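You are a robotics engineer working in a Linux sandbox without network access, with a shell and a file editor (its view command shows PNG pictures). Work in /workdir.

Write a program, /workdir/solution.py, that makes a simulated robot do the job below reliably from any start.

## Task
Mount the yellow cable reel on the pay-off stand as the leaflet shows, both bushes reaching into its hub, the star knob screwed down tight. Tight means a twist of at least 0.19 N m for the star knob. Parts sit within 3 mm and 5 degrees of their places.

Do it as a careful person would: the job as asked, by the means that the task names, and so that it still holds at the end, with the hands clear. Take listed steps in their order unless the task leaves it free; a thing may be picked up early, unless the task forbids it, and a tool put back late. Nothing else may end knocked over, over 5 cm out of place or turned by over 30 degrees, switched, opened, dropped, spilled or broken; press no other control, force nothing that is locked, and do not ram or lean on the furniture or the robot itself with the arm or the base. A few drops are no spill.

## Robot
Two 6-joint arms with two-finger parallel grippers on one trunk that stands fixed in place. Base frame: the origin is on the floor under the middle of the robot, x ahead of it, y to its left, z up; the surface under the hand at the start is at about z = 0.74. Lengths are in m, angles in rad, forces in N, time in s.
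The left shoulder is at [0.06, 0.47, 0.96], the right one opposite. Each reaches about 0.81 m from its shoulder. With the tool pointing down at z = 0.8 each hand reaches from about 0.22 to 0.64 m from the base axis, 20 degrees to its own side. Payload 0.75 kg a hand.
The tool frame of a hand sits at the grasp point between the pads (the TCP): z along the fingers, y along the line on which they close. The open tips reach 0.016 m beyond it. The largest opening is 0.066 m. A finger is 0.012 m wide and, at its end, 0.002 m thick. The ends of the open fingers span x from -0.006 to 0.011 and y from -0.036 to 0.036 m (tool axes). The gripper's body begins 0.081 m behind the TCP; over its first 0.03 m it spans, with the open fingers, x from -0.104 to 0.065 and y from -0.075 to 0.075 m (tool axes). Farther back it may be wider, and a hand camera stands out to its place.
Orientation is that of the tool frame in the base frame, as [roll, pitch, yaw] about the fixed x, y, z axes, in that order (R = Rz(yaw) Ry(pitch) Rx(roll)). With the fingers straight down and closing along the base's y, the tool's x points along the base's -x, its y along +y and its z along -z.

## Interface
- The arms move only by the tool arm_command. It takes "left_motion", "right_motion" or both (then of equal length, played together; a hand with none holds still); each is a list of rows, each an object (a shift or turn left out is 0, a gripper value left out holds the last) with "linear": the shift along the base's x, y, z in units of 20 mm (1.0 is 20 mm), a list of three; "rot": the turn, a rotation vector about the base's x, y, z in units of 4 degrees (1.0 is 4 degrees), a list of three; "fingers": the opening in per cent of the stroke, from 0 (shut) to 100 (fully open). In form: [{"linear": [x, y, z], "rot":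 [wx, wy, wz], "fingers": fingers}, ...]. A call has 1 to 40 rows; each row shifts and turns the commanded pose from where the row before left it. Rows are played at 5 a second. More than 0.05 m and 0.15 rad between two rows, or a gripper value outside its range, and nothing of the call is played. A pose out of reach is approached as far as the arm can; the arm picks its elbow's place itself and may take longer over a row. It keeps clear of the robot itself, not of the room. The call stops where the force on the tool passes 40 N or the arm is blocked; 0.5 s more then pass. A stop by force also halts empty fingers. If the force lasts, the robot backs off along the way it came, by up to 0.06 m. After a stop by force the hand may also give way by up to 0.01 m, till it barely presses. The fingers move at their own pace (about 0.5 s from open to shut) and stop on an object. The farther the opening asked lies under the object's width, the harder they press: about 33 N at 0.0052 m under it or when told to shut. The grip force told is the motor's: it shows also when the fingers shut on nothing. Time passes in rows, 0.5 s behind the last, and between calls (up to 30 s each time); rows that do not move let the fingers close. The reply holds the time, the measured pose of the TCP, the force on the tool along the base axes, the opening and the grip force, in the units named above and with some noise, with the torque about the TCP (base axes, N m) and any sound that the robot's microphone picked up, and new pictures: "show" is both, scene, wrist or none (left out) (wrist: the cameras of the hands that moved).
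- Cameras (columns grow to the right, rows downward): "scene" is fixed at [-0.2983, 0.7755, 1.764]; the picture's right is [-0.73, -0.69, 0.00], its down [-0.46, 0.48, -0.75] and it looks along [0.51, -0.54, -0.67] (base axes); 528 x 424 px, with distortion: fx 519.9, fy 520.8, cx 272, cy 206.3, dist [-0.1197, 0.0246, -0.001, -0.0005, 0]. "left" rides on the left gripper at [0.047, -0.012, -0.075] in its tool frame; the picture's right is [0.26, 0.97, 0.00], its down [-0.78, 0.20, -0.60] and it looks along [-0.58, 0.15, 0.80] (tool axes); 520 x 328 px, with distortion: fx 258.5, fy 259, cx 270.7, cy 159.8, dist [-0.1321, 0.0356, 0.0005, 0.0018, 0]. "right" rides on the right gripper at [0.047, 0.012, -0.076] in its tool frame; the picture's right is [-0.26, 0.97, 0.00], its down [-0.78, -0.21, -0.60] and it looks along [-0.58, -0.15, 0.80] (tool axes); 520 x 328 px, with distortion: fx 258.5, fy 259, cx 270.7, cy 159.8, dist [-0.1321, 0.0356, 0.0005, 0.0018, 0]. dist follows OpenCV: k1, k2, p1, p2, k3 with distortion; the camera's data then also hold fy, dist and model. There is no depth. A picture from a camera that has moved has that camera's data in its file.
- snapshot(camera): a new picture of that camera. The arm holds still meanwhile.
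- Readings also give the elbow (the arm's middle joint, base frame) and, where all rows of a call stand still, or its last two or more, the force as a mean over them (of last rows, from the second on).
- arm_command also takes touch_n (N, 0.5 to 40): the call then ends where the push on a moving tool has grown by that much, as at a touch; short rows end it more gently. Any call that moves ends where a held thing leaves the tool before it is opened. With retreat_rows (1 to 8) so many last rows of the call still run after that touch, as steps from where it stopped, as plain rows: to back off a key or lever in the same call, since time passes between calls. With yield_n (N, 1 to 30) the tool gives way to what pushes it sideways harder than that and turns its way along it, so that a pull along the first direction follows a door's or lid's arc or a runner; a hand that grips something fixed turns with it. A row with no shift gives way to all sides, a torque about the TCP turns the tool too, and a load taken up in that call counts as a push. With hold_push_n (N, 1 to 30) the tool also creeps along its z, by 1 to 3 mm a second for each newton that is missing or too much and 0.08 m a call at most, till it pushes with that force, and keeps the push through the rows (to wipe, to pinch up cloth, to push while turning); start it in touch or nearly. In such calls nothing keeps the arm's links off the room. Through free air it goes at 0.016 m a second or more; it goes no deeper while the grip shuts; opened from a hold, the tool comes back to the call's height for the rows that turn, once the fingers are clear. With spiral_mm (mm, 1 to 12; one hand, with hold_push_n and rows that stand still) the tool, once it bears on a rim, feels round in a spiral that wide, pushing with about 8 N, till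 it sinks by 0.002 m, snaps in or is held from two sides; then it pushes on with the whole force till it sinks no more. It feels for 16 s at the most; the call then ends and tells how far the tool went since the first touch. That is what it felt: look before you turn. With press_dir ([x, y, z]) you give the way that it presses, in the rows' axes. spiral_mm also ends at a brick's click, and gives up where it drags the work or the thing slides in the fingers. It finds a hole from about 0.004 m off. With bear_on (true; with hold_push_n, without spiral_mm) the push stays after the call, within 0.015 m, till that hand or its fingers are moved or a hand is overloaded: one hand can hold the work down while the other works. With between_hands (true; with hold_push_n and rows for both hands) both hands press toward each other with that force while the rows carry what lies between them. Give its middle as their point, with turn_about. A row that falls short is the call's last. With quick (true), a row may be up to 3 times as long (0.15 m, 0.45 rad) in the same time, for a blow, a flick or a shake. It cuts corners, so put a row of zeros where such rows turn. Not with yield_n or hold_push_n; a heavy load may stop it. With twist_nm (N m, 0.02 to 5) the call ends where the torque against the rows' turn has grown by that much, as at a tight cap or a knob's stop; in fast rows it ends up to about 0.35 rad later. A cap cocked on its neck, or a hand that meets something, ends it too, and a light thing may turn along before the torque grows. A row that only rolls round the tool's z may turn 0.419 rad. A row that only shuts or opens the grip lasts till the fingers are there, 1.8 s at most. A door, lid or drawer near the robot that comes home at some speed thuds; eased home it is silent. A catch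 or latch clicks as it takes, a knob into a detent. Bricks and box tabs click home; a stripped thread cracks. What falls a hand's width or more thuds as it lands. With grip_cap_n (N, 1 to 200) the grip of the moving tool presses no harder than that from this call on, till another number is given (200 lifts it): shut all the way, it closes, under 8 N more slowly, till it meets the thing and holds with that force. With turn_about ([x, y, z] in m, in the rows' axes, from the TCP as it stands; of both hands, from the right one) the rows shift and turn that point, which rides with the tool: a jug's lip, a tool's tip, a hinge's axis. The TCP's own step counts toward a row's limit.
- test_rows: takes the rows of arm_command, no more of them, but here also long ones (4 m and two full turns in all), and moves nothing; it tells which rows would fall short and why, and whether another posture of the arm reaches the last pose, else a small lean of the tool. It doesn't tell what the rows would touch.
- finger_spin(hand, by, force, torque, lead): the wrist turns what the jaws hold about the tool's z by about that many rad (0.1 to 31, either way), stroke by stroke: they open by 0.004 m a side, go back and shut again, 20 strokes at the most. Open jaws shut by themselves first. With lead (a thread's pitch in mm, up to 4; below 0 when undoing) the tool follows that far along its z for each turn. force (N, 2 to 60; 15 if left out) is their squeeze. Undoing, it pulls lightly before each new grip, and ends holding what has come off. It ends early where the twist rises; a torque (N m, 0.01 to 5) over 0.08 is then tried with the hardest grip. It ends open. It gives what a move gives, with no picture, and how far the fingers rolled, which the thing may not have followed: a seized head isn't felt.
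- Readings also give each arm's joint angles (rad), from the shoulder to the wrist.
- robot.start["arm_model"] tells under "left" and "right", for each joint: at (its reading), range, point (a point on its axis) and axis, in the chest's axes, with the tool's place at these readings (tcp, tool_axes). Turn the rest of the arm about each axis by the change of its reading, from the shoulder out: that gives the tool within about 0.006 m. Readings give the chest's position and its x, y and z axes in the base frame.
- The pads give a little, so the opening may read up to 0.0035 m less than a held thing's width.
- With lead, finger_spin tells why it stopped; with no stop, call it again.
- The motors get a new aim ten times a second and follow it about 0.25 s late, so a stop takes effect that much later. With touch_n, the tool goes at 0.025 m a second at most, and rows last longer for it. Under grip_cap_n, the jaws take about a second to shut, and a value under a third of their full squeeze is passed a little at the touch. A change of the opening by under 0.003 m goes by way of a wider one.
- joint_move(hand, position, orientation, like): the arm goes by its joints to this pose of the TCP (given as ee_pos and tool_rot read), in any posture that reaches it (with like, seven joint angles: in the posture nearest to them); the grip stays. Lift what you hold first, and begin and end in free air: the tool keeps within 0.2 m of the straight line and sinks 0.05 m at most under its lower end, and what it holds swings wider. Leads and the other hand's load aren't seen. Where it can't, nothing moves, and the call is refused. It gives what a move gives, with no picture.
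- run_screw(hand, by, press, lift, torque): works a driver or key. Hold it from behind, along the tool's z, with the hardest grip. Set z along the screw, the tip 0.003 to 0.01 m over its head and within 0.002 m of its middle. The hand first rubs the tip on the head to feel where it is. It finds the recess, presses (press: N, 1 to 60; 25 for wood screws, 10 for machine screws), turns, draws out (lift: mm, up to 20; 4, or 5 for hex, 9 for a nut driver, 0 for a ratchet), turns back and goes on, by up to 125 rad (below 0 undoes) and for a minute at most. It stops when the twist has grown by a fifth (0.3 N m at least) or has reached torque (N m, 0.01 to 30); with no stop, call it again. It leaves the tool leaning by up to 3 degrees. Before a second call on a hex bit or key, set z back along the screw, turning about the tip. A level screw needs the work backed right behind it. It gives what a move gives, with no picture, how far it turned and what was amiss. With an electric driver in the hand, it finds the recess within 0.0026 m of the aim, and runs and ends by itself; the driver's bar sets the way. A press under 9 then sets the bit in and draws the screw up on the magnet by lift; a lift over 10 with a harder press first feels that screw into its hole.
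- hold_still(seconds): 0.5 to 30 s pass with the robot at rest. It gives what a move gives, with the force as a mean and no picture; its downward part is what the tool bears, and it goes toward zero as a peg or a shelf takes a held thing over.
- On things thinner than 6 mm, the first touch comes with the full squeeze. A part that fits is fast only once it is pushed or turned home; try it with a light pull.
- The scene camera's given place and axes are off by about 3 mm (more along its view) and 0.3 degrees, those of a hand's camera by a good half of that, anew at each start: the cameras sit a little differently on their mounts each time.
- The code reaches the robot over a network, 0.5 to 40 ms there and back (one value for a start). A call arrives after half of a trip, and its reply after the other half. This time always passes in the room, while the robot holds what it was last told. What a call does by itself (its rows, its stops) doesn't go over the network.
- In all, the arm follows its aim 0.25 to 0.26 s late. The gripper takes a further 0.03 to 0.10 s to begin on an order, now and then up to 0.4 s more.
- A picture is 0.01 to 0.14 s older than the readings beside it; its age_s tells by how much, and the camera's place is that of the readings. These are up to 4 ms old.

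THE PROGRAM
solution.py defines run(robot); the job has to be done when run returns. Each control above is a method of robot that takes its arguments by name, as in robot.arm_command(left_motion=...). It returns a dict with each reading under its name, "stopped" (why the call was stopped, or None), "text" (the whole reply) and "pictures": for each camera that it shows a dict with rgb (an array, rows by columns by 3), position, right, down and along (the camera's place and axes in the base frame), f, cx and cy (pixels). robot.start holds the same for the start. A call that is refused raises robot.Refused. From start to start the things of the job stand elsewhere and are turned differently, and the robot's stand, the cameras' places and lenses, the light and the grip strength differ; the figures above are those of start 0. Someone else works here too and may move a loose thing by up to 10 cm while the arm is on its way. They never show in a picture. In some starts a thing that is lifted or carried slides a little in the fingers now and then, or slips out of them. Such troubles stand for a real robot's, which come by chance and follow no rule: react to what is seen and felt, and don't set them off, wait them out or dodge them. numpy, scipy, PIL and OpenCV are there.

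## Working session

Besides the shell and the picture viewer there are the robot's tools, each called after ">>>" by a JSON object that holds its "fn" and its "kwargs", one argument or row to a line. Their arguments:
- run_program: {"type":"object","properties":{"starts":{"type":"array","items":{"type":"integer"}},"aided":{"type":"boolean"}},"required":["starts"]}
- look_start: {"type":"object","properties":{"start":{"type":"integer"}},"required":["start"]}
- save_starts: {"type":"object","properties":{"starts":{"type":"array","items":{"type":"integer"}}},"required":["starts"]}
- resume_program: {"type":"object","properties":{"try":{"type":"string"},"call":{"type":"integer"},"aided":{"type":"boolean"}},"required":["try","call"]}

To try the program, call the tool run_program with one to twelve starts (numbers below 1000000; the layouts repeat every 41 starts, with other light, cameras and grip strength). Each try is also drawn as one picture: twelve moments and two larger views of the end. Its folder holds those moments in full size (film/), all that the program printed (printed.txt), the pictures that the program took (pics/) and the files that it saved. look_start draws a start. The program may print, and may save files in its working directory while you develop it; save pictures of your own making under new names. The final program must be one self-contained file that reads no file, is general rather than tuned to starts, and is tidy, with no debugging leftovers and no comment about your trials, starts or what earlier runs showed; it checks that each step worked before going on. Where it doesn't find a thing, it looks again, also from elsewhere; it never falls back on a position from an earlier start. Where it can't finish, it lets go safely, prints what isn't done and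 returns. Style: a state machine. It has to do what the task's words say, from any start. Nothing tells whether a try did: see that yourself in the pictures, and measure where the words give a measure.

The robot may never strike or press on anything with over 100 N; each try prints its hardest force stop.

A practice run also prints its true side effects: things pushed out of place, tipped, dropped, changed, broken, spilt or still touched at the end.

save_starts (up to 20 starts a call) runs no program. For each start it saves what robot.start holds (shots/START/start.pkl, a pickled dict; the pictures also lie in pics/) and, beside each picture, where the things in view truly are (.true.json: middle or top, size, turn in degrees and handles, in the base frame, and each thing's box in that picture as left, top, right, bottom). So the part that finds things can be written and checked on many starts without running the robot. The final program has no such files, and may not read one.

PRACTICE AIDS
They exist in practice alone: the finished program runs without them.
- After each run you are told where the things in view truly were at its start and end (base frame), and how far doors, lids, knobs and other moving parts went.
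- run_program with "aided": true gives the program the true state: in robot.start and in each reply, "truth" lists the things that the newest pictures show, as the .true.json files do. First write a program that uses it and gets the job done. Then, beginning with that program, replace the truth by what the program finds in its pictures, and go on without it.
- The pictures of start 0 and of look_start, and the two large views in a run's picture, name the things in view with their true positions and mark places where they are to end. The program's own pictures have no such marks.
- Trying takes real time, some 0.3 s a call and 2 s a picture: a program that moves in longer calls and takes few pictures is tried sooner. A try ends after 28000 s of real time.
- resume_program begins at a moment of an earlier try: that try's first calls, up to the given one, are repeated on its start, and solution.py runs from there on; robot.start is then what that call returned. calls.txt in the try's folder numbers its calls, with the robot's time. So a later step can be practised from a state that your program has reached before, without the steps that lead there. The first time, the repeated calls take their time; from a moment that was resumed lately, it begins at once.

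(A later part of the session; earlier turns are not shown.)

View /workdir/view/m0.png

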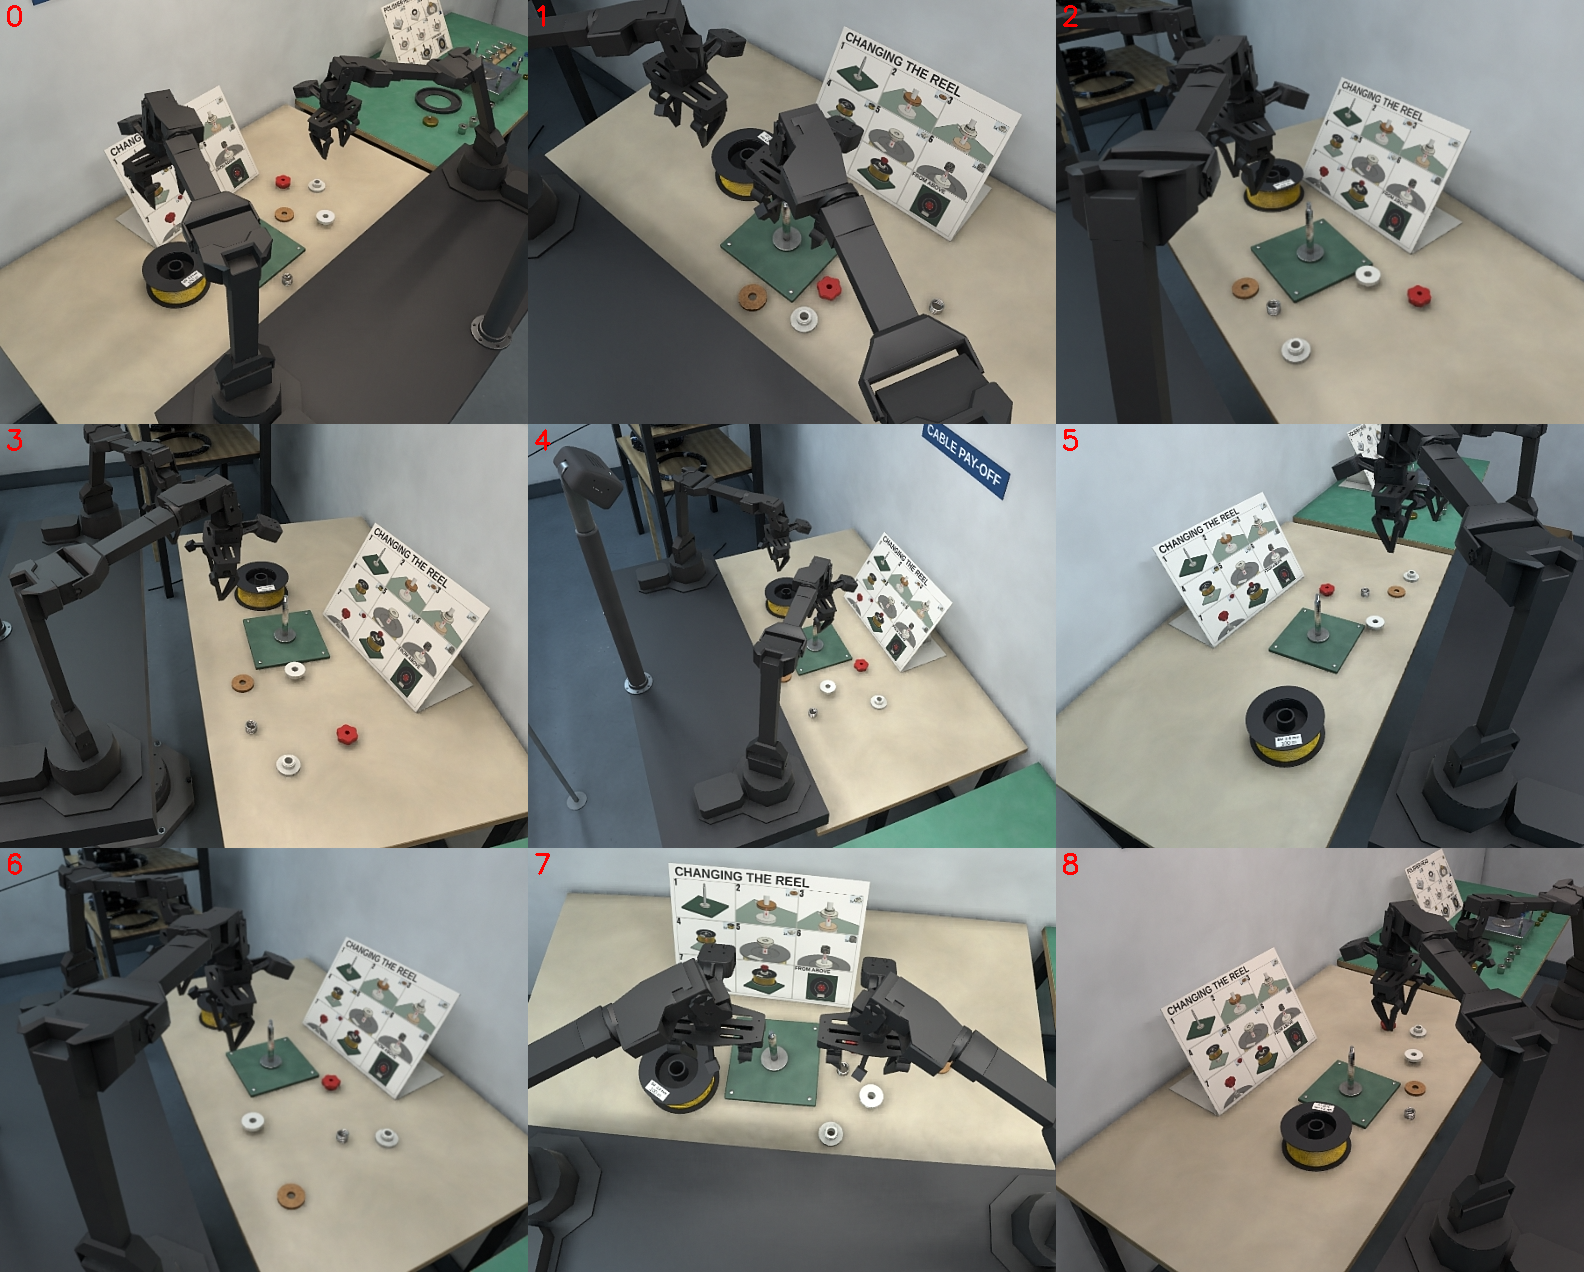

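View /workdir/view/m1.png

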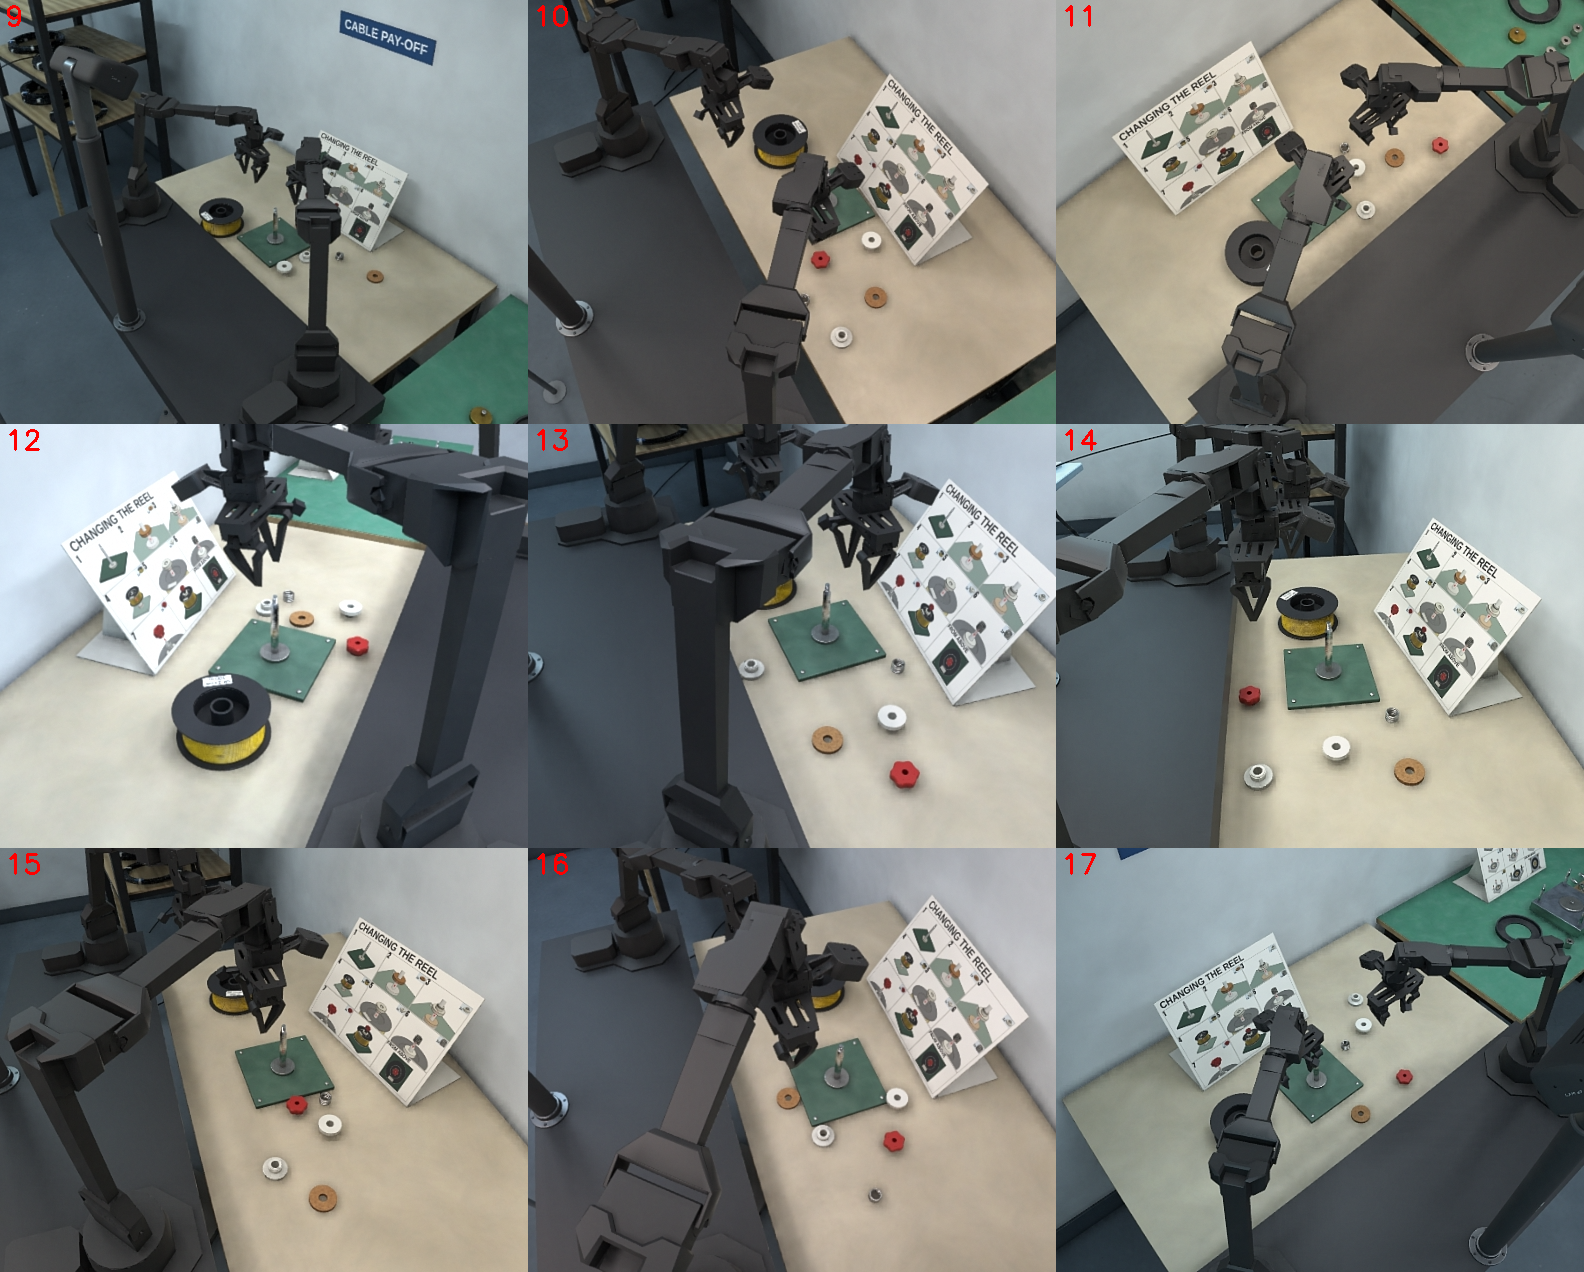

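```bash
cd /workdir; cat > geo.py <<'E'
import numpy as np, cv2, json, pickle
from scipy.spatial.transform import Rotation as Rot
def camK(p): return np.array([[p['f'],0,p['cx']],[0,p['fy'],p['cy']],[0,0,1.]])
def camR(p):
    M=np.array([p['right'],p['down'],p['along']],float).T
    u,_,v=np.linalg.svd(M); return u@v
def rays(p,uv):
    n=cv2.undistortPointsIter(np.array(uv,float).reshape(-1,1,2),camK(p),np.array(p['dist'],float),None,None,(3,50,1e-9)).reshape(-1,2)
    return np.c_[n,np.ones(len(n))]@camR(p).T
def onz(p,uv,z):
    r=rays(p,uv); o=np.array(p['position']); return o+r*((z-o[2])/r[:,2])[:,None]
def proj(p,X):
    c=(np.array(X,float).reshape(-1,3)-p['position'])@camR(p)
    return cv2.projectPoints(c,np.zeros(3),np.zeros(3),camK(p),np.array(p['dist'],float))[0].reshape(-1,2)
E
python3 - <<'E'
from geo import *
d=pickle.load(open('shots/7/start.pkl','rb')); p=d['pictures']['scene']
print(onz(p,[[775-528,1061-848]],0.755))
print(onz(p,[[725-528,1100-848],[816-528,1104-848],[819-528,1023-848]],0.75))
print(onz(p,[[852-528,1010-848]],0.74))
d=pickle.load(open('shots/0/start.pkl','rb')); p=d['pictures']['right']
print(onz(p,[[385,72],[231,63],[286,110],[247,169]],0.755))
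print(onz(p,[[264,191],[480,168]],0.74))
E
cat > solution.py <<'E'
import numpy as np, pickle
from scipy.spatial.transform import Rotation as Rot
DOWN=np.diag([-1.,1,-1])
def Rz(a): return Rot.from_euler('z',a,degrees=True).as_matrix()
def Ry(a): return Rot.from_euler('y',a,degrees=True).as_matrix()
def Rx(a): return Rot.from_euler('x',a,degrees=True).as_matrix()
class Arm:
    def __init__(s,robot,h):
        s.robot=robot; s.h=h; s.last=robot.start
        s.p,s.R=s.read()
    def read(s):
        return np.array(s.last[s.h+'_ee_pos']),Rot.from_euler('xyz',s.last[s.h+'_tool_rot']).as_matrix()
    def go(s,p,R=None,fingers=None,step=0.03,hold=2,**kw):
        p=np.array(p,float); R=s.R if R is None else R
        d=p-s.p; w=Rot.from_matrix(R@s.R.T).as_rotvec()
        n=int(max(1,np.ceil(np.linalg.norm(d)/step),np.ceil(np.linalg.norm(w)/0.12)))
        row={'linear':list(d/n/0.02),'rot':list(np.degrees(w)/n/4)}
        if fingers is not None: row['fingers']=fingers
        s.last=s.robot.arm_command(**{s.h+'_motion':[row]*n+[{'linear':[0,0,0]}]*hold},**kw)
        s.p,s.R=p,R
        q,Q=s.read()
        print(s.h,'t',s.last['t'],'cmd',p.round(4),'err',((q-p)*1000).round(1),np.degrees(Rot.from_matrix(Q@R.T).as_rotvec()).round(2),s.last['stopped'],s.last[s.h+'_ft_force'],s.last[s.h+'_joint angles'])
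        return s.last
def run(robot):
    L=Arm(robot,'left'); R=Arm(robot,'right')
    log=[]
    def snap(a,c=None):
        r=robot.snapshot(camera=c or a.h); log.append(r); return r
    L.go([0.30,0.40,1.08],DOWN)
    R.go([0.35,0.05,1.05],DOWN)
    r=snap(R); print(r['text']); print({k:v for k,v in r.items() if k not in('pictures','text')})
    R.go([0.45,0.08,0.98],Ry(-10)@DOWN); snap(R)
    R.go([0.50,0.0,0.96],Ry(-10)@DOWN); snap(R)
    R.go([0.50,0.08,0.96],Ry(-10)@DOWN); snap(R)
    R.go([0.50,0.16,0.96],Ry(-10)@DOWN); snap(R)
    R.go([0.50,0.16,1.02],Ry(-10)@DOWN); snap(R)
    R.go([0.50,0.08,1.02],Ry(-10)@DOWN); snap(R)
    R.go([0.50,0.0,1.02],Ry(-10)@DOWN); snap(R)
    R.go([0.35,0.05,0.98],DOWN); snap(R)
    R.go([0.35,0.05,0.98],DOWN); snap(R)
    R.go([0.35,-0.05,0.98],DOWN); snap(R); snap(R,'scene')
    pickle.dump(log,open('log.pkl','wb'))
E
```

```text
[[0.39642177 0.07163532 0.755     ]]
[[ 0.29724081  0.1712644   0.75      ]
 [ 0.30545983 -0.02728303  0.75      ]
 [ 0.50265046 -0.01982166  0.75      ]]
[[ 0.54933212 -0.09577207  0.74      ]]
[[ 0.39334826  0.10034144  0.755     ]
 [ 0.32594467 -0.12180851  0.755     ]
 [ 0.42075867 -0.05980359  0.755     ]
 [ 0.52251416 -0.15855832  0.755     ]]
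[[ 0.59880099 -0.14652252  0.74      ]
 [ 0.64722528  0.30793706  0.74      ]]
```

>>> {"fn": "run_program", "kwargs": {
  "starts": [0],
  "aided": true
}}

```text
start 0: the program ran to its end; ended at 16 s after 24 calls; force stops 0; side effects: none; picture: runs/003_start0/film.png
truly, at the start (base frame, m): cork brake disc middle [0.433, -0.043, 0.744], turned 145.0 degrees; flanged bush middle [0.446, -0.204, 0.752], turned -19.0 degrees; yellow cable reel middle [0.462, 0.325, 0.773], turned -90.0 degrees; flanged bush middle [0.331, -0.103, 0.752], turned -106.0 degrees; brake spring middle [0.261, 0.135, 0.751], turned -63.0 degrees; star knob middle [0.528, -0.14, 0.752], turned -21.0 degrees
truly, at the end (base frame, m): cork brake disc middle [0.433, -0.043, 0.744], turned 145.0 degrees; flanged bush middle [0.446, -0.204, 0.752], turned -19.0 degrees; yellow cable reel middle [0.462, 0.325, 0.773], turned -90.0 degrees; flanged bush middle [0.331, -0.103, 0.752], turned -106.0 degrees; star knob middle [0.528, -0.14, 0.752], turned -21.0 degrees
.32] None [-0.9, -0.5, 1.3] [1.077, 0.831, 0.0, 0.239, 0.002, 2.066, 1.072]
taken
{'stopped': None, 'taken': '', 'truth': [{'name': 'cork brake disc', 'centre': [0.433, -0.043, 0.744], 'size': [0.056, 0.056, 0.009], 'yaw': 145.0, 'tilt': 0, 'foot_top_z': [0.74, 0.749]}, {'name': 'flanged bush', 'centre': [0.446, -0.204, 0.752], 'size': [0.052, 0.052, 0.024], 'yaw': -19.0, 'tilt': 0, 'foot_top_z': [0.74, 0.764]}, {'name': 'yellow cable reel', 'centre': [0.462, 0.325, 0.773], 'size': [0.164, 0.164, 0.066], 'yaw': -90.0, 'tilt': 0, 'foot_top_z': [0.74, 0.806]}, {'name': 'flanged bush', 'centre': [0.331, -0.103, 0.752], 'size': [0.052, 0.052, 0.024], 'yaw': -106.0, 'tilt': 180, 'foot_top_z':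 [0.74, 0.764]}, {'name': 'brake spring', 'centre': [0.261, 0.135, 0.751], 'size': [0.028, 0.027, 0.022], 'yaw': -63.0, 'tilt': 0, 'foot_top_z': [0.74, 0.762]}, {'name': 'star knob', 'centre': [0.528, -0.14, 0.752], 'size': [0.049, 0.049, 0.024], 'yaw': -21.0, 'tilt': 0, 'foot_top_z': [0.74, 0.764]}]}
right t 3.6 cmd [0.45 0.08 0.98] err [-121.3  -82.2   51.9] [-1.19  9.02  0.09] None [3.1, 5.4, 0.3] [1.059, 0.874, 0.0, 0.267, -0.028, 2.009, 1.044]
right t 5.3 cmd [0.5  0.   0.96] err [-120.8  -83.8   53.9] [-0.87  9.03 -0.29] None [7.7, 9.1, 3.2] [0.89, 0.527, 0.0, 0.963, -0.024, 1.655, 0.89]
right t 6.6 cmd [0.5  0.08 0.96] err [-121.9 -102.5   62.8] [-0.18  8.34  0.48] None [0.9, 1.0, 1.0] [0.962, 0.894, 0.0, 0.262, -0.026, 1.97, 0.942]
right t 7.3 cmd [0.5  0.16 0.96] err [-121.7 -182.    65.3] [0.24 8.   0.4 ] None [-1.2, -1.4, 0.1] [0.962, 0.89, 0.0, 0.26, -0.026, 1.967, 0.942]
right t 8.0 cmd [0.5  0.16 1.02] err [-122.6 -183.2    4.8] [-0.11  8.28  0.31] None [-2.6, -3.7, -1.1] [0.962, 0.892, 0.0, 0.258, -0.026, 1.974, 0.944]
right t 9.7 cmd [0.5  0.08 1.02] err [-123.6 -185.3   -6.7] [-1.7   9.48 -0.06] None [1.6, 2.0, -1.9] [0.867, 0.459, 0.0, 1.075, -0.026, 1.623, 0.864]
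right t 11.2 cmd [0.5  0.   1.02] err [-121.5 -181.     2.4] [-0.6   8.91 -0.09] None [6.3, 6.2, 2.2] [0.747, 0.241, 0.0, 1.381, -0.021, 1.513, 0.747]
right t 13.4 cmd [0.35 0.05 0.98] err [-122.  -183.1    5.3] [-0.91  8.08  0.27] None [3.1, 5.2, 0.9] [1.047, 0.136, 0.0, 1.656, 0.117, 1.435, 1.021]
right t 14.5 cmd [0.35 0.05 0.98] err [-122.1 -183.2    5.3] [-0.91  8.08  0.27] None [2.4, 3.5, 0.0] [1.047, 0.136, 0.0, 1.656, 0.117, 1.435, 1.021]
right t 16.2 cmd [ 0.35 -0.05  0.98] err [-123.3 -182.1    8.3] [-0.38  8.37  0.06] None [3.4, 4.7, 1.2] [0.885, -0.131, 0.0, 1.969, 0.11, 1.405, 0.86]
```

```bash
cd /workdir; ls runs/003_start0 runs/003_start0/pics; head -c 900 runs/003_start0/printed.txt; echo; head -c 2500 runs/003_start0/calls.txt
```

```text
runs/003_start0:
calls.txt
film
film.png
log.pkl
pics
printed.txt
solution.py

runs/003_start0/pics:
000_left.json
000_left.png
000_right.json
000_right.png
000_scene.json
000_scene.png
003_right.json
003_right.png
005_right.json
005_right.png
008_right.json
008_right.png
010_right.json
010_right.png
012_right.json
012_right.png
014_right.json
014_right.png
016_right.json
016_right.png
019_right.json
019_right.png
021_right.json
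021_right.png
023_right.json
023_right.png
025_right.json
025_right.png
026_scene.json
026_scene.png
left t 1.6 cmd [0.3  0.4  1.08] err [ 1.3 -2.1  2.3] [ 0.09  0.11 -0.21] None [3.9, -1.5, 2.6] [0.291, -0.349, 0.0, 1.855, 0.0, 1.641, 0.286]
right t 2.6 cmd [0.35 0.05 1.05] err [-41.3 -56.8  12.9] [ 0.32 -0.11  0.32] None [-0.9, -0.5, 1.3] [1.077, 0.831, 0.0, 0.239, 0.002, 2.066, 1.072]
taken
{'stopped': None, 'taken': '', 'truth': [{'name': 'cork brake disc', 'centre': [0.433, -0.043, 0.744], 'size': [0.056, 0.056, 0.009], 'yaw': 145.0, 'tilt': 0, 'foot_top_z': [0.74, 0.749]}, {'name': 'flanged bush', 'centre': [0.446, -0.204, 0.752], 'size': [0.052, 0.052, 0.024], 'yaw': -19.0, 'tilt': 0, 'foot_top_z': [0.74, 0.764]}, {'name': 'yellow cable reel', 'centre': [0.462, 0.325, 0.773], 'size': [0.164, 0.164, 0.066], 'yaw': -90.0, 'tilt': 0, 'foot_top_z': [0.74, 0.806]}, {'name': 'flanged bush', 'centre': [0.331, -0.103, 0.752], 'size': [0.052, 0.052, 0.024], 'yaw': -106.0, 'tilt': 180, 'fo
1 1.6 s arm_command
2 2.6 s arm_command
3 2.6 s snapshot
4 3.6 s arm_command
5 3.6 s snapshot
6 5.3 s arm_command
7 5.3 s snapshot
8 6.6 s arm_command
9 6.6 s snapshot
10 7.3 s arm_command
11 7.3 s snapshot
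12 8.0 s arm_command
13 8.0 s snapshot
14 9.7 s arm_command
15 9.7 s snapshot
16 11.2 s arm_command
17 11.2 s snapshot
18 13.4 s arm_command
19 13.4 s snapshot
20 14.5 s arm_command
21 14.5 s snapshot
22 16.2 s arm_command
23 16.2 s snapshot
24 16.2 s snapshot
```

```bash
cd /workdir; python3 - <<'E'
s=open('solution.py').read()
i=s.index('    L.go([0.30,0.40')
s=s[:i]+'''    R.go([0.30,-0.30,1.05],DOWN)
    L.go([0.35,0.15,1.05],DOWN); snap(L)
    T=Ry(-25)@DOWN
    L.go([0.52,0.20,1.0],T); snap(L)
    L.go([0.56,0.20,0.96],T); snap(L)
    L.go([0.56,0.10,0.96],T); snap(L)
    L.go([0.55,0.0,0.96],Rx(-20)@T); snap(L)
    L.go([0.52,0.0,0.90],Rx(-20)@T); snap(L)
    L.go([0.52,0.10,0.93],Rx(-5)@T); snap(L)
    L.go([0.54,0.20,0.93],T); snap(L)
    L.go([0.45,0.20,1.0],DOWN)
    L.go([0.33,0.10,0.95],DOWN); snap(L)
    L.go([0.33,0.10,0.95],DOWN); snap(L)
    L.go([0.43,0.30,0.90],DOWN); snap(L)
    L.go([0.33,0.30,0.87],DOWN); snap(L); snap(L,'scene')
    pickle.dump(log,open('log.pkl','wb'))
'''
s=s.replace("s.last[s.h+'_joint angles'])","np.round(s.last[s.h+'_joint angles'],2))")
open('solution.py','w').write(s)
E
```

```text
(no output)
```

>>> {"fn": "run_program", "kwargs": {
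  "starts": [0],
  "aided": true
}}

```text
start 0: the program ran to its end; ended at 27 s after 27 calls; force stops 0; side effects: none; picture: runs/004_start0/film.png
truly, at the start (base frame, m): cork brake disc middle [0.433, -0.043, 0.744], turned 145.0 degrees; flanged bush middle [0.446, -0.204, 0.752], turned -19.0 degrees; yellow cable reel middle [0.462, 0.325, 0.773], turned -90.0 degrees; flanged bush middle [0.331, -0.103, 0.752], turned -106.0 degrees; brake spring middle [0.261, 0.135, 0.751], turned -63.0 degrees; star knob middle [0.528, -0.14, 0.752], turned -21.0 degrees
truly, at the end (base frame, m): cork brake disc middle [0.433, -0.043, 0.744], turned 145.0 degrees; flanged bush middle [0.446, -0.204, 0.752], turned -19.0 degrees; yellow cable reel middle [0.462, 0.325, 0.773], turned -90.0 degrees; flanged bush middle [0.331, -0.103, 0.752], turned -106.0 degrees; brake spring middle [0.261, 0.135, 0.751], turned -63.0 degrees; star knob middle [0.528, -0.14, 0.752], turned -21.0 degrees; pay-off leaflet middle [0.698, 0.089, 0.873], turned -86.0 degrees
right t 2.8 cmd [ 0.3  -0.3   1.05] err [-0.4  0.8  3.7] [ 0.26  0.11 -0.21] None [3.6, 4.3, 3.5] [ 0.62 -0.22  0.    1.83  0.    1.53  0.62]
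left t 5.3 cmd [0.35 0.15 1.05] err [-2.2  1.8 -3.1] [ 0.72  0.29 -0.09] None [-4.5, 4.1, -2.6] [ 0.84  0.25  0.    1.29 -0.    1.62  0.83]
left t 7.6 cmd [0.52 0.2  1.  ] err [-4.1  0.3 -0.9] [ 0.19  0.19 -0.  ] None [-1.9, 0.3, 1.0] [ 0.63  0.36  0.    1.34 -0.28  1.1   0.71]
left t 8.9 cmd [0.56 0.2  0.96] err [-5.   3.6 -5.7] [ 0.71  0.48 -0.05] None [-6.8, 4.2, -0.9] [ 0.58  0.51  0.    1.26 -0.28  1.04  0.67]
left t 10.7 cmd [0.56 0.1  0.96] err [-3.7  0.3 -7.1] [ 0.55  0.42 -0.41] None [-9.5, 8.1, -2.1] [ 0.73  0.79  0.    0.76 -0.3   1.28  0.76]
left t 12.4 cmd [0.55 0.   0.96] err [-1.3  3.3 -7.7] [1.06 0.13 0.2 ] None [-9.0, 8.2, -1.2] [ 0.79  0.93  0.    0.53 -0.1   1.15  0.88]
left t 13.9 cmd [0.52 0.   0.9 ] err [ -1.9   3.8 -22.5] [1.57 0.96 0.23] None [9.0, -9.7, -1.1] [ 0.83  0.84  0.    0.95 -0.14  0.85  0.97]
left t 15.7 cmd [0.52 0.1  0.93] err [ -2.7   0.1 -17.3] [0.79 0.75 0.03] None [7.2, -6.4, -0.9] [ 0.76  0.64  0.    1.17 -0.28  0.99  0.89]
left t 17.4 cmd [0.54 0.2  0.93] err [ -2.4   3.5 -14. ] [0.92 1.1  0.04] None [7.0, -5.5, -0.7] [ 0.6   0.5   0.    1.4  -0.3   0.92  0.74]
left t 19.1 cmd [0.45 0.2  1.  ] err [  0.9   2.2 -13.2] [1.4  1.09 0.42] None [0.7, 0.3, -3.2] [ 0.6   0.44  0.    1.21 -0.01  1.53  0.61]
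left t 21.3 cmd [0.33 0.1  0.95] err [-0.8  0.9 -1.8] [ 0.89  0.11 -0.15] None [3.0, -4.3, 2.1] [ 0.94  0.38  0.    1.42 -0.01  1.35  0.94]
left t 22.4 cmd [0.33 0.1  0.95] err [-0.9  1.  -1.9] [ 0.89  0.11 -0.15] None [2.8, -3.6, 1.3] [ 0.94  0.38  0.    1.42 -0.01  1.35  0.94]
left t 24.9 cmd [0.43 0.3  0.9 ] err [-2.8 -0.4 -0.4] [0.49 0.29 0.2 ] None [3.4, -2.1, 0.3] [ 0.44  0.27  0.    1.76 -0.01  1.12  0.44]
left t 26.6 cmd [0.33 0.3  0.87] err [-2.6 -0.1  0.5] [0.61 0.52 0.09] None [4.2, -2.9, -0.5] [ 0.57  0.08  0.    2.15 -0.    0.92  0.57]
```

```bash
cd /workdir; cat > mont.py <<'E'
import sys,cv2,numpy as np,glob,os
# usage: mont.py out cols scale files...
out,cols,sc=sys.argv[1],int(sys.argv[2]),float(sys.argv[3])
ims=[]
for f in sys.argv[4:]:
    im=cv2.imread(f)
    if 'left' in os.path.basename(f) or 'right' in os.path.basename(f): im=im[::-1,::-1].copy()
    im=cv2.resize(im,None,fx=sc,fy=sc,interpolation=cv2.INTER_CUBIC if sc>1 else cv2.INTER_AREA)
    cv2.putText(im,os.path.basename(f)[:-4],(3,14),0,0.45,(0,0,255),1)
    ims.append(im)
h=max(i.shape[0] for i in ims); w=max(i.shape[1] for i in ims)
ims=[cv2.copyMakeBorder(i,0,h-i.shape[0],0,w-i.shape[1],0) for i in ims]
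while len(ims)%cols: ims.append(np.zeros_like(ims[0]))
cv2.imwrite(out,np.vstack([np.hstack(ims[i:i+cols]) for i in range(0,len(ims),cols)]))
E
ls runs/004_start0/pics/*.png | tail -n +4 | xargs python3 mont.py view/a.png 3 1
```

```text
(no output)
```

View /workdir/view/a.png

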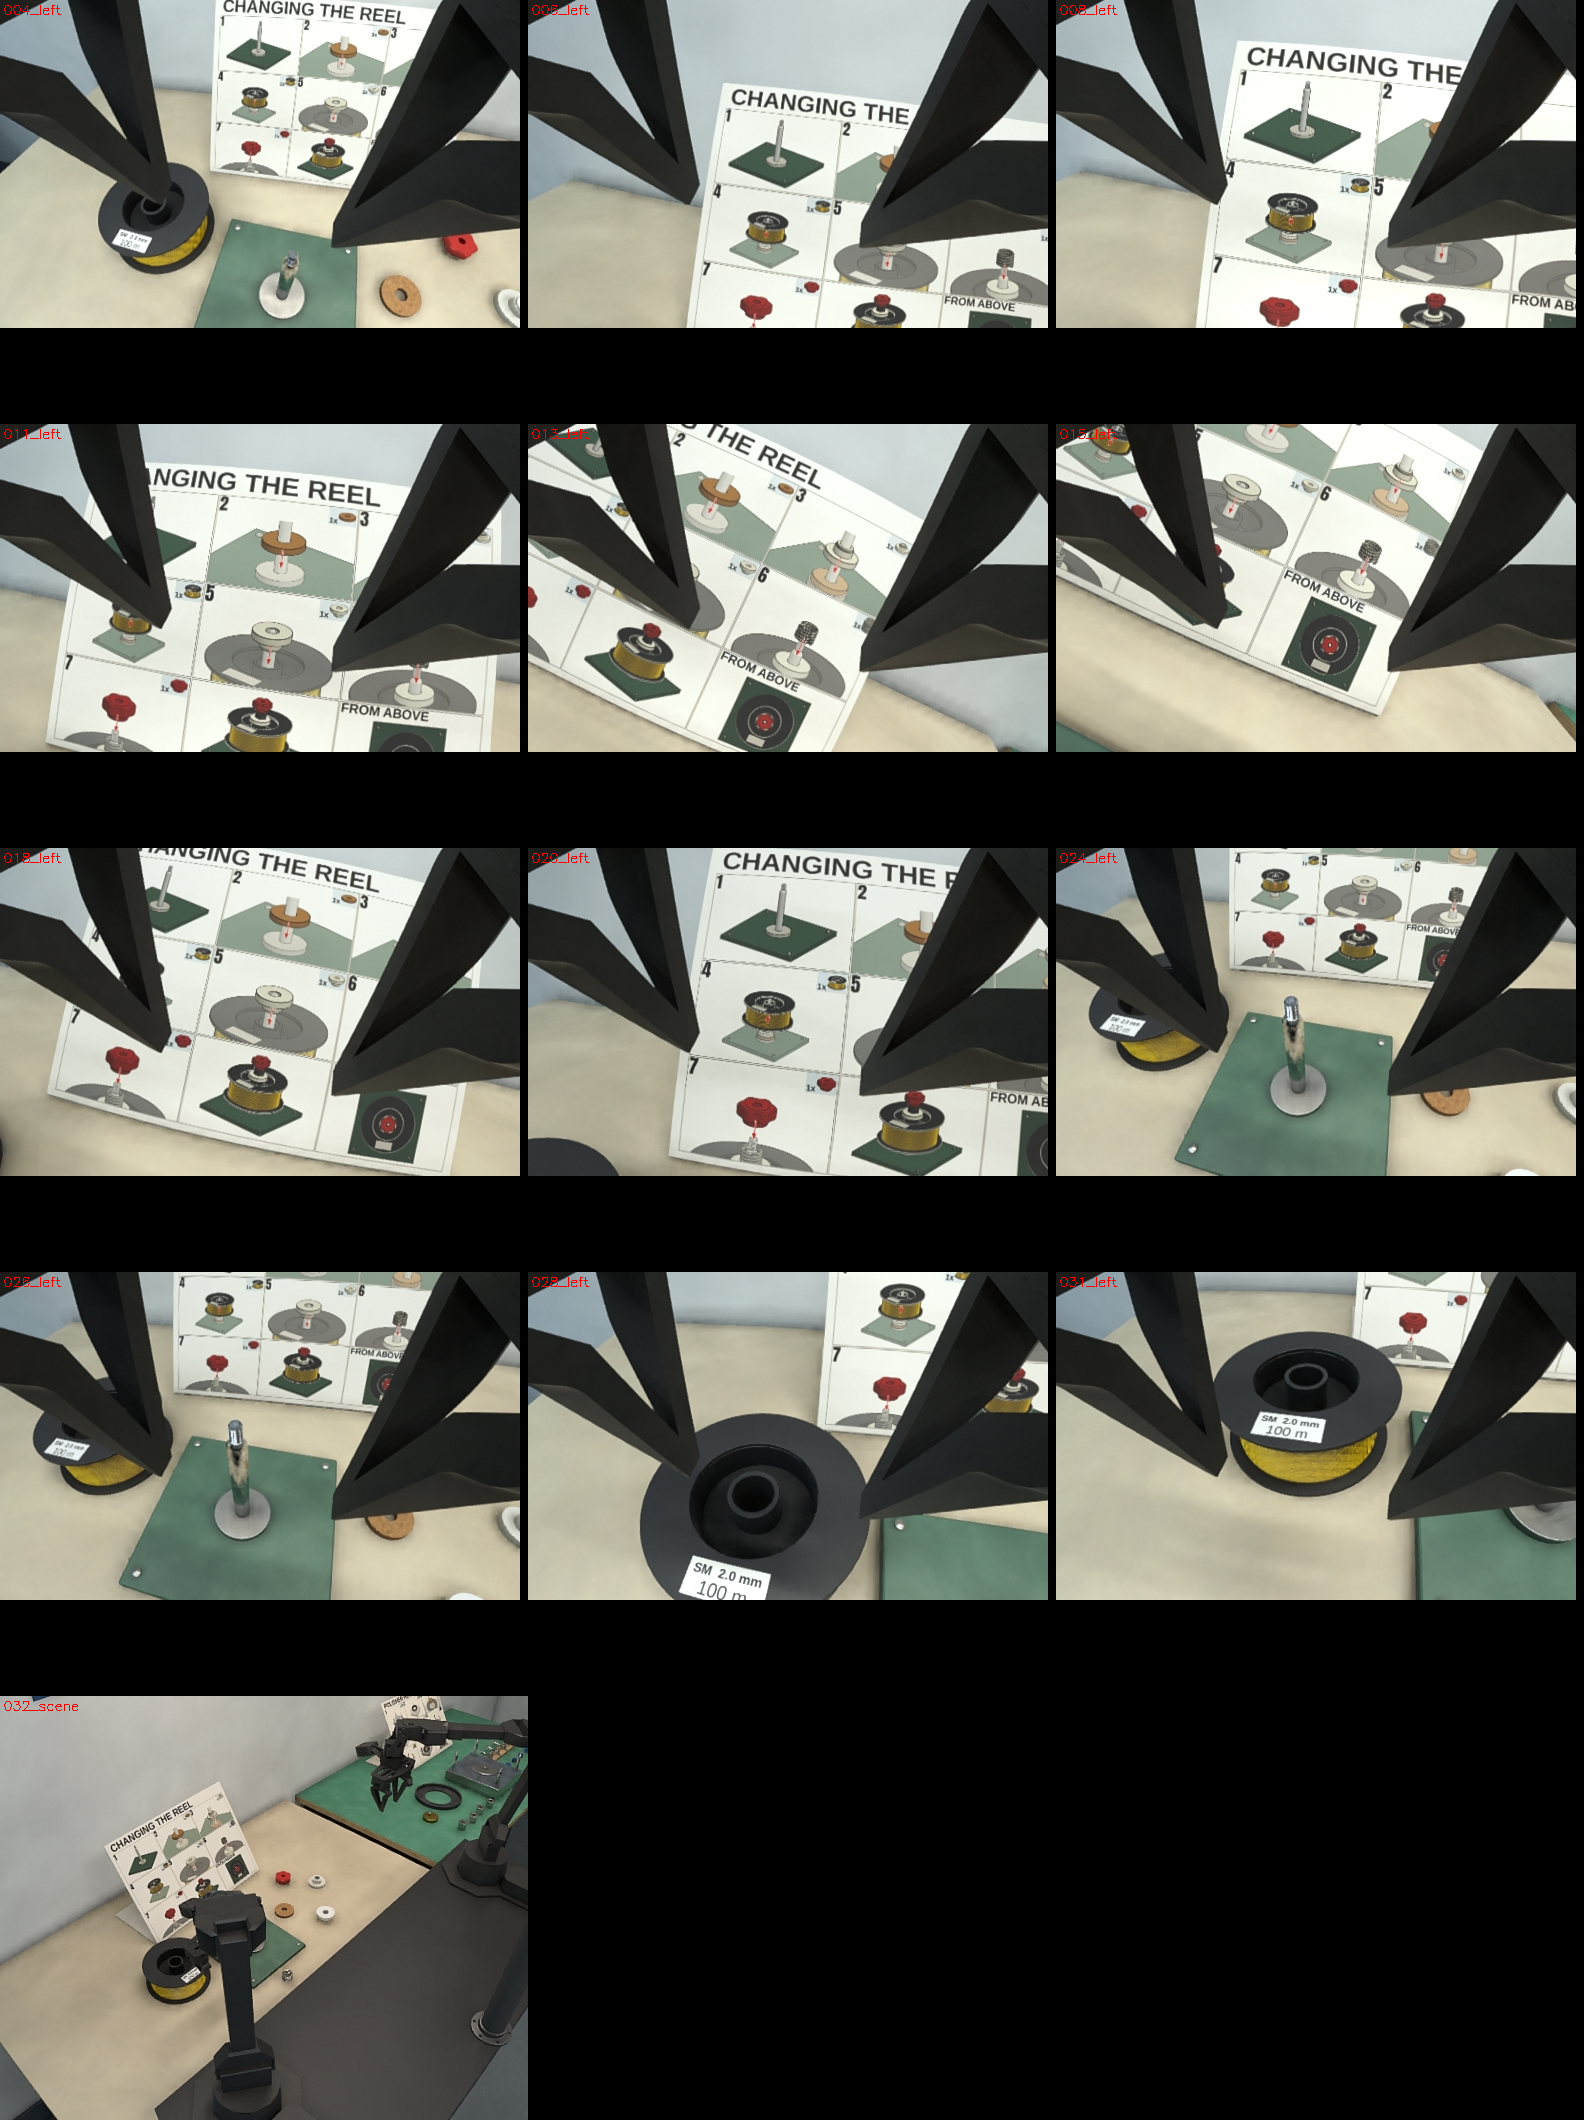

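```bash
cd /workdir; python3 - <<'E'
import cv2,numpy as np
def crop(f,x,y,w,h,s):
    im=cv2.imread(f)[::-1,::-1]
    return cv2.resize(im[y:y+h,x:x+w],None,fx=s,fy=s,interpolation=cv2.INTER_CUBIC)
P='runs/004_start0/pics/'
a=[crop(P+'008_left.png',190,70,125,100,4),crop(P+'015_left.png',290,15,125,100,4),crop(P+'020_left.png',170,220,125,100,4)]
b=[crop(P+'024_left.png',160,140,167,133,3)[:400,:500],crop(P+'020_left.png',330,225,125,100,4),crop(P+'028_left.png',140,160,167,133,3)[:400,:500]]
b=[cv2.resize(i,(500,400)) for i in b]
cv2.imwrite('view/a.png',np.vstack([np.hstack(a),np.hstack(b)]))
E
```

```text
(no output)
```

View /workdir/view/a.png

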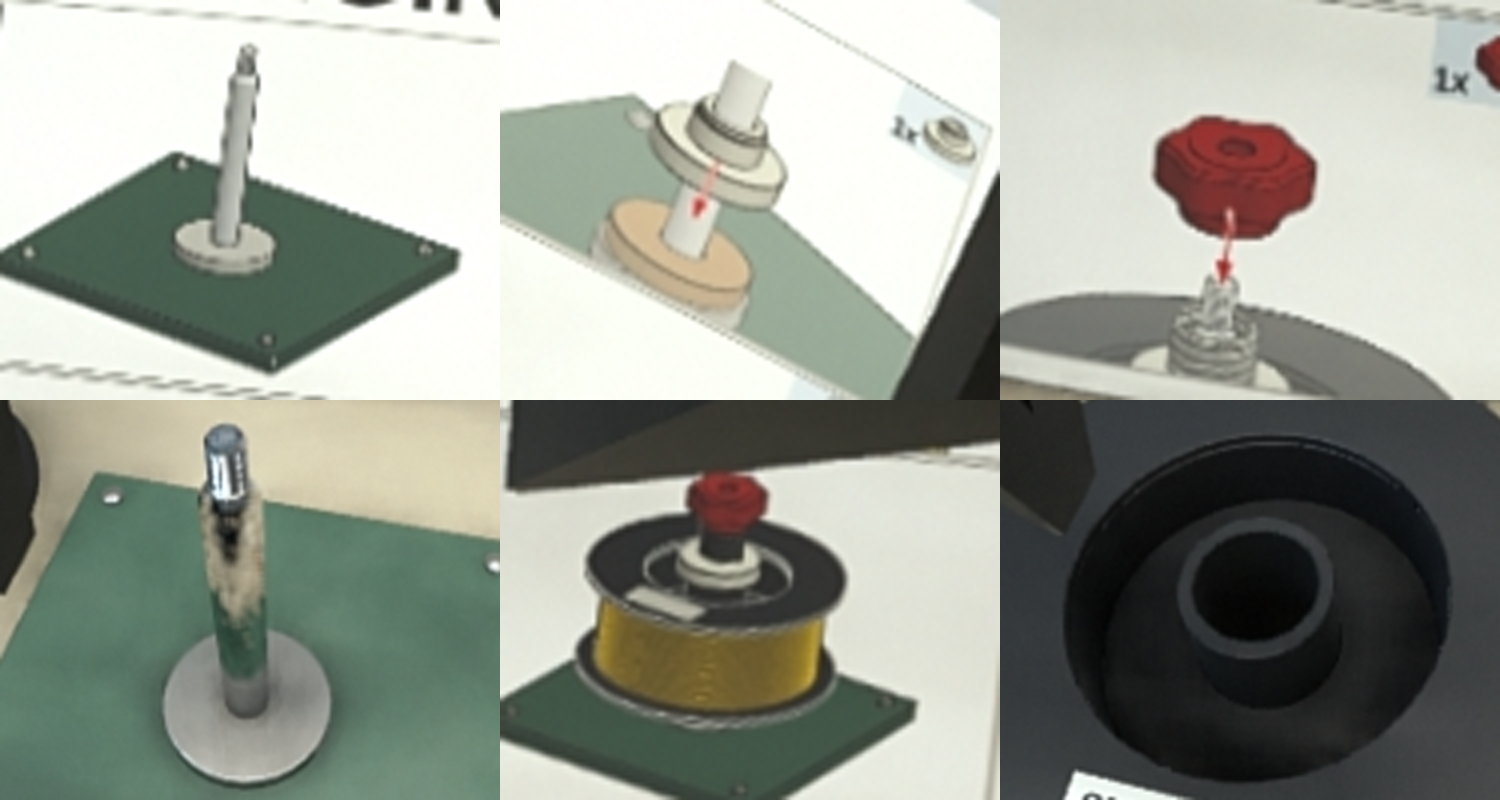

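```bash
cd /workdir; python3 - <<'E'
from geo import *
px={1:(258,238),2:(253,257),3:(284,211),4:(287,221),5:(262,209),6:(270,215),7:(247,213),8:(294,240),9:(274,240),12:(274,231),13:(296,209),14:(272,247),15:(282,220),16:(309,229),17:(260,235)}
for s,u in px.items():
    d=pickle.load(open(f'shots/{s}/start.pkl','rb')); p=d['pictures']['scene']
    c=onz(p,[u],0.758)[0]
    print(s,c.round(3),'dL %.3f dR %.3f'%(np.hypot(c[0]-.06,c[1]-.47),np.hypot(c[0]-.06,c[1]+.47)))
import os
for s in range(20):
    th={}
    for c in ['scene','left','right']:
        f=f'/workdir/shots/{s}/pics/000_{c}.true.json'
        if os.path.exists(f):
            for t in json.load(open(f))['things']: th[(t['name'],tuple(t['centre']))]=t
    print(s,' '.join('%s:%.2f/%.2f'%(k[0].split()[-1],np.hypot(k[1][0]-.06,k[1][1]-.47),np.hypot(k[1][0]-.06,k[1][1]+.47)) for k in sorted(th) if 'leaf' not in k[0]))
E
```

```text
1 [0.398 0.081 0.758] dL 0.516 dR 0.646
2 [ 0.488 -0.048  0.758] dL 0.672 dR 0.601
3 [ 0.541 -0.077  0.758] dL 0.728 dR 0.621
4 [0.398 0.024 0.758] dL 0.560 dR 0.598
5 [0.504 0.112 0.758] dL 0.570 dR 0.732
6 [0.492 0.06  0.758] dL 0.596 dR 0.684
7 [0.395 0.071 0.758] dL 0.521 dR 0.637
8 [0.5   0.11  0.758] dL 0.568 dR 0.728
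9 [0.393 0.119 0.758] dL 0.484 dR 0.676
12 [0.39  0.077 0.758] dL 0.513 dR 0.639
13 [ 0.395 -0.028  0.758] dL 0.600 dR 0.555
14 [0.386 0.061 0.758] dL 0.523 dR 0.623
15 [ 0.444 -0.089  0.758] dL 0.679 dR 0.541
16 [ 0.45  -0.07   0.758] dL 0.666 dR 0.558
17 [ 0.43  -0.01   0.758] dL 0.606 dR 0.591
0 spring:0.39/0.64 disc:0.63/0.57 bush:0.63/0.46 bush:0.78/0.47 knob:0.77/0.57 reel:0.43/0.89
1 spring:0.83/0.46 disc:0.48/0.54 bush:0.59/0.46 bush:0.71/0.47 knob:0.62/0.50 reel:0.48/0.85
2 spring:0.66/0.45 disc:0.58/0.51 bush:0.76/0.37 bush:0.80/0.59 knob:0.91/0.59 reel:0.54/0.87
3 spring:0.90/0.36 disc:0.77/0.42 bush:1.03/0.40 bush:0.84/0.54 knob:1.06/0.55 reel:0.57/0.77
4 spring:0.75/0.32 disc:0.56/0.45 bush:0.71/0.43 bush:0.87/0.48 knob:0.74/0.57 reel:0.38/0.81
5 spring:0.72/0.52 disc:0.72/0.42 bush:0.81/0.34 bush:0.56/0.57 knob:0.75/0.63 reel:0.37/0.97
6 spring:0.86/0.53 disc:0.86/0.33 bush:0.67/0.46 bush:0.95/0.59 knob:0.77/0.67 reel:0.41/0.94
7 spring:0.64/0.51 disc:0.86/0.40 bush:0.57/0.44 bush:0.67/0.42 knob:0.70/0.53 reel:0.34/0.79
8 spring:0.44/0.65 disc:0.54/0.57 bush:0.67/0.51 bush:0.82/0.46 knob:0.85/0.56 reel:0.44/0.89
9 spring:0.72/0.60 disc:0.85/0.55 bush:0.56/0.53 bush:0.61/0.58 knob:0.58/0.75 reel:0.28/0.83
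10 spring:0.68/0.39 disc:0.82/0.47 bush:0.81/0.33 bush:0.74/0.61 knob:0.65/0.51 reel:0.44/0.89
11 spring:0.71/0.51 disc:0.74/0.37 bush:0.56/0.47 bush:0.66/0.48 knob:0.84/0.24 reel:0.37/0.78
12 spring:0.73/0.51 disc:0.64/0.51 bush:0.66/0.40 bush:0.70/0.57 knob:0.52/0.49 reel:0.38/0.83
13 
14 
15 
16 spring:0.92/0.37 disc:0.62/0.46 bush:0.74/0.40 bush:0.82/0.58 knob:0.87/0.49 reel:0.51/0.82
17 spring:0.78/0.52 disc:0.57/0.47 bush:0.87/0.49 bush:0.98/0.57 knob:0.74/0.33 reel:0.46/0.80
18 spring:0.89/0.29 disc:1.01/0.36 bush:0.93/0.51 bush:0.84/0.56 knob:0.63/0.48 reel:0.50/0.75
19 spring:0.68/0.47 disc:0.78/0.45 bush:0.70/0.35 bush:0.89/0.27 knob:0.59/0.43 reel:0.39/0.76
```

```bash
cd /workdir; cat > lib0.py <<'E'
import numpy as np, pickle, cv2
from scipy.spatial.transform import Rotation as Rot
DOWN=np.diag([-1.,1,-1])
def Rz(a): return Rot.from_euler('z',a,degrees=True).as_matrix()
def Ry(a): return Rot.from_euler('y',a,degrees=True).as_matrix()
def Rx(a): return Rot.from_euler('x',a,degrees=True).as_matrix()
SH={'left':np.array([.06,.47,.96]),'right':np.array([.06,-.47,.96])}
LOG=[]
def azim(h,p): return np.degrees(np.arctan2(p[1]-SH[h][1],p[0]-SH[h][0]))
def ori(h,p,tilt,yaw=0,roll=0): return Rz(azim(h,p)+yaw)@Ry(-tilt)@Rx(roll)@DOWN
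def stretch(h,p,R): return np.linalg.norm(np.array(p)-0.2*R[:,2]-SH[h])
class Arm:
    def __init__(s,robot,h):
        s.robot=robot; s.h=h; s.last=robot.start
    def read(s):
        return np.array(s.last[s.h+'_ee_pos']),Rot.from_euler('xyz',s.last[s.h+'_tool_rot']).as_matrix()
    def rows(s,rows,**kw):
        s.last=s.robot.arm_command(**{s.h+'_motion':rows},**kw); return s.last
    def go(s,p,R=None,fingers=None,step=0.03,hold=2,say=True,**kw):
        q,Q=s.read()
        p=np.array(p,float); R=Q if R is None else R
        d=p-q; w=Rot.from_matrix(R@Q.T).as_rotvec()
        n=int(max(1,np.ceil(np.linalg.norm(d)/step),np.ceil(np.linalg.norm(w)/0.12)))
        row={'linear':list(d/n/0.02),'rot':list(np.degrees(w)/n/4)}
        if fingers is not None: row['fingers']=fingers
        s.rows([row]*n+[{'linear':[0,0,0]}]*hold,**kw)
        q,Q=s.read()
        if say: print(s.h[0],s.last['t'],p.round(4),'err',((q-p)*1000).round(1),np.degrees(Rot.from_matrix(Q@R.T).as_rotvec()).round(2),s.last['stopped'],s.last[s.h+'_ft_force'])
        return s.last
    def grip(s,f,**kw):
        s.rows([{'fingers':f}]*4,**kw); print('grip',s.last[s.h+'_gripper_width'],s.last[s.h+'_finger_force'])
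    def snap(s,c=None,tag=''):
        r=s.robot.snapshot(camera=c or s.h)
        LOG.append(dict(tag=tag,hand=s.h,cam=c or s.h,pic=r['pictures'][c or s.h],truth=r.get('truth'),read={k:v for k,v in s.last.items() if k not in('pictures','text','truth')}))
        return r['pictures'][c or s.h]
def save(robot): pickle.dump(dict(log=LOG,start=robot.start),open('log.pkl','wb'))
E
cat > exp.py <<'E'
def run(robot):
    L=Arm(robot,'left'); R=Arm(robot,'right')
    S=np.array([0.398,0.115,0.76])
    rng=np.random.default_rng(0)
    park={'left':[0.25,0.50,1.05],'right':[0.25,-0.50,1.05]}
    R.go(park['right'],DOWN); L.go(park['left'],DOWN); L.snap('scene')
    for a,N in ((L,26),(R,14)):
        k=0
        while k<N:
            t,y,r=rng.uniform(-25,25),rng.uniform(-40,40),rng.uniform(-20,20)
            Q=ori(a.h,S,t,y,r)
            aim=Q@np.array([-0.45,rng.uniform(-.1,.1),0.89]); 
            p=S-aim*rng.uniform(0.25,0.36)-Q@np.array([0.047,0,-0.075])
            if p[2]<0.92 or p[0]<0.15 or stretch(a.h,p,Q)>0.59 or stretch(a.h,p,Q)<0.3: continue
            if k==0: a.go(p+[0,0,.03],Q,say=False)
            a.go(p,Q,hold=3,say=False); a.snap(); k+=1
        a.go(park[a.h],DOWN)
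    save(robot)
E
cat lib0.py exp.py > solution.py
```

```text
(no output)
```

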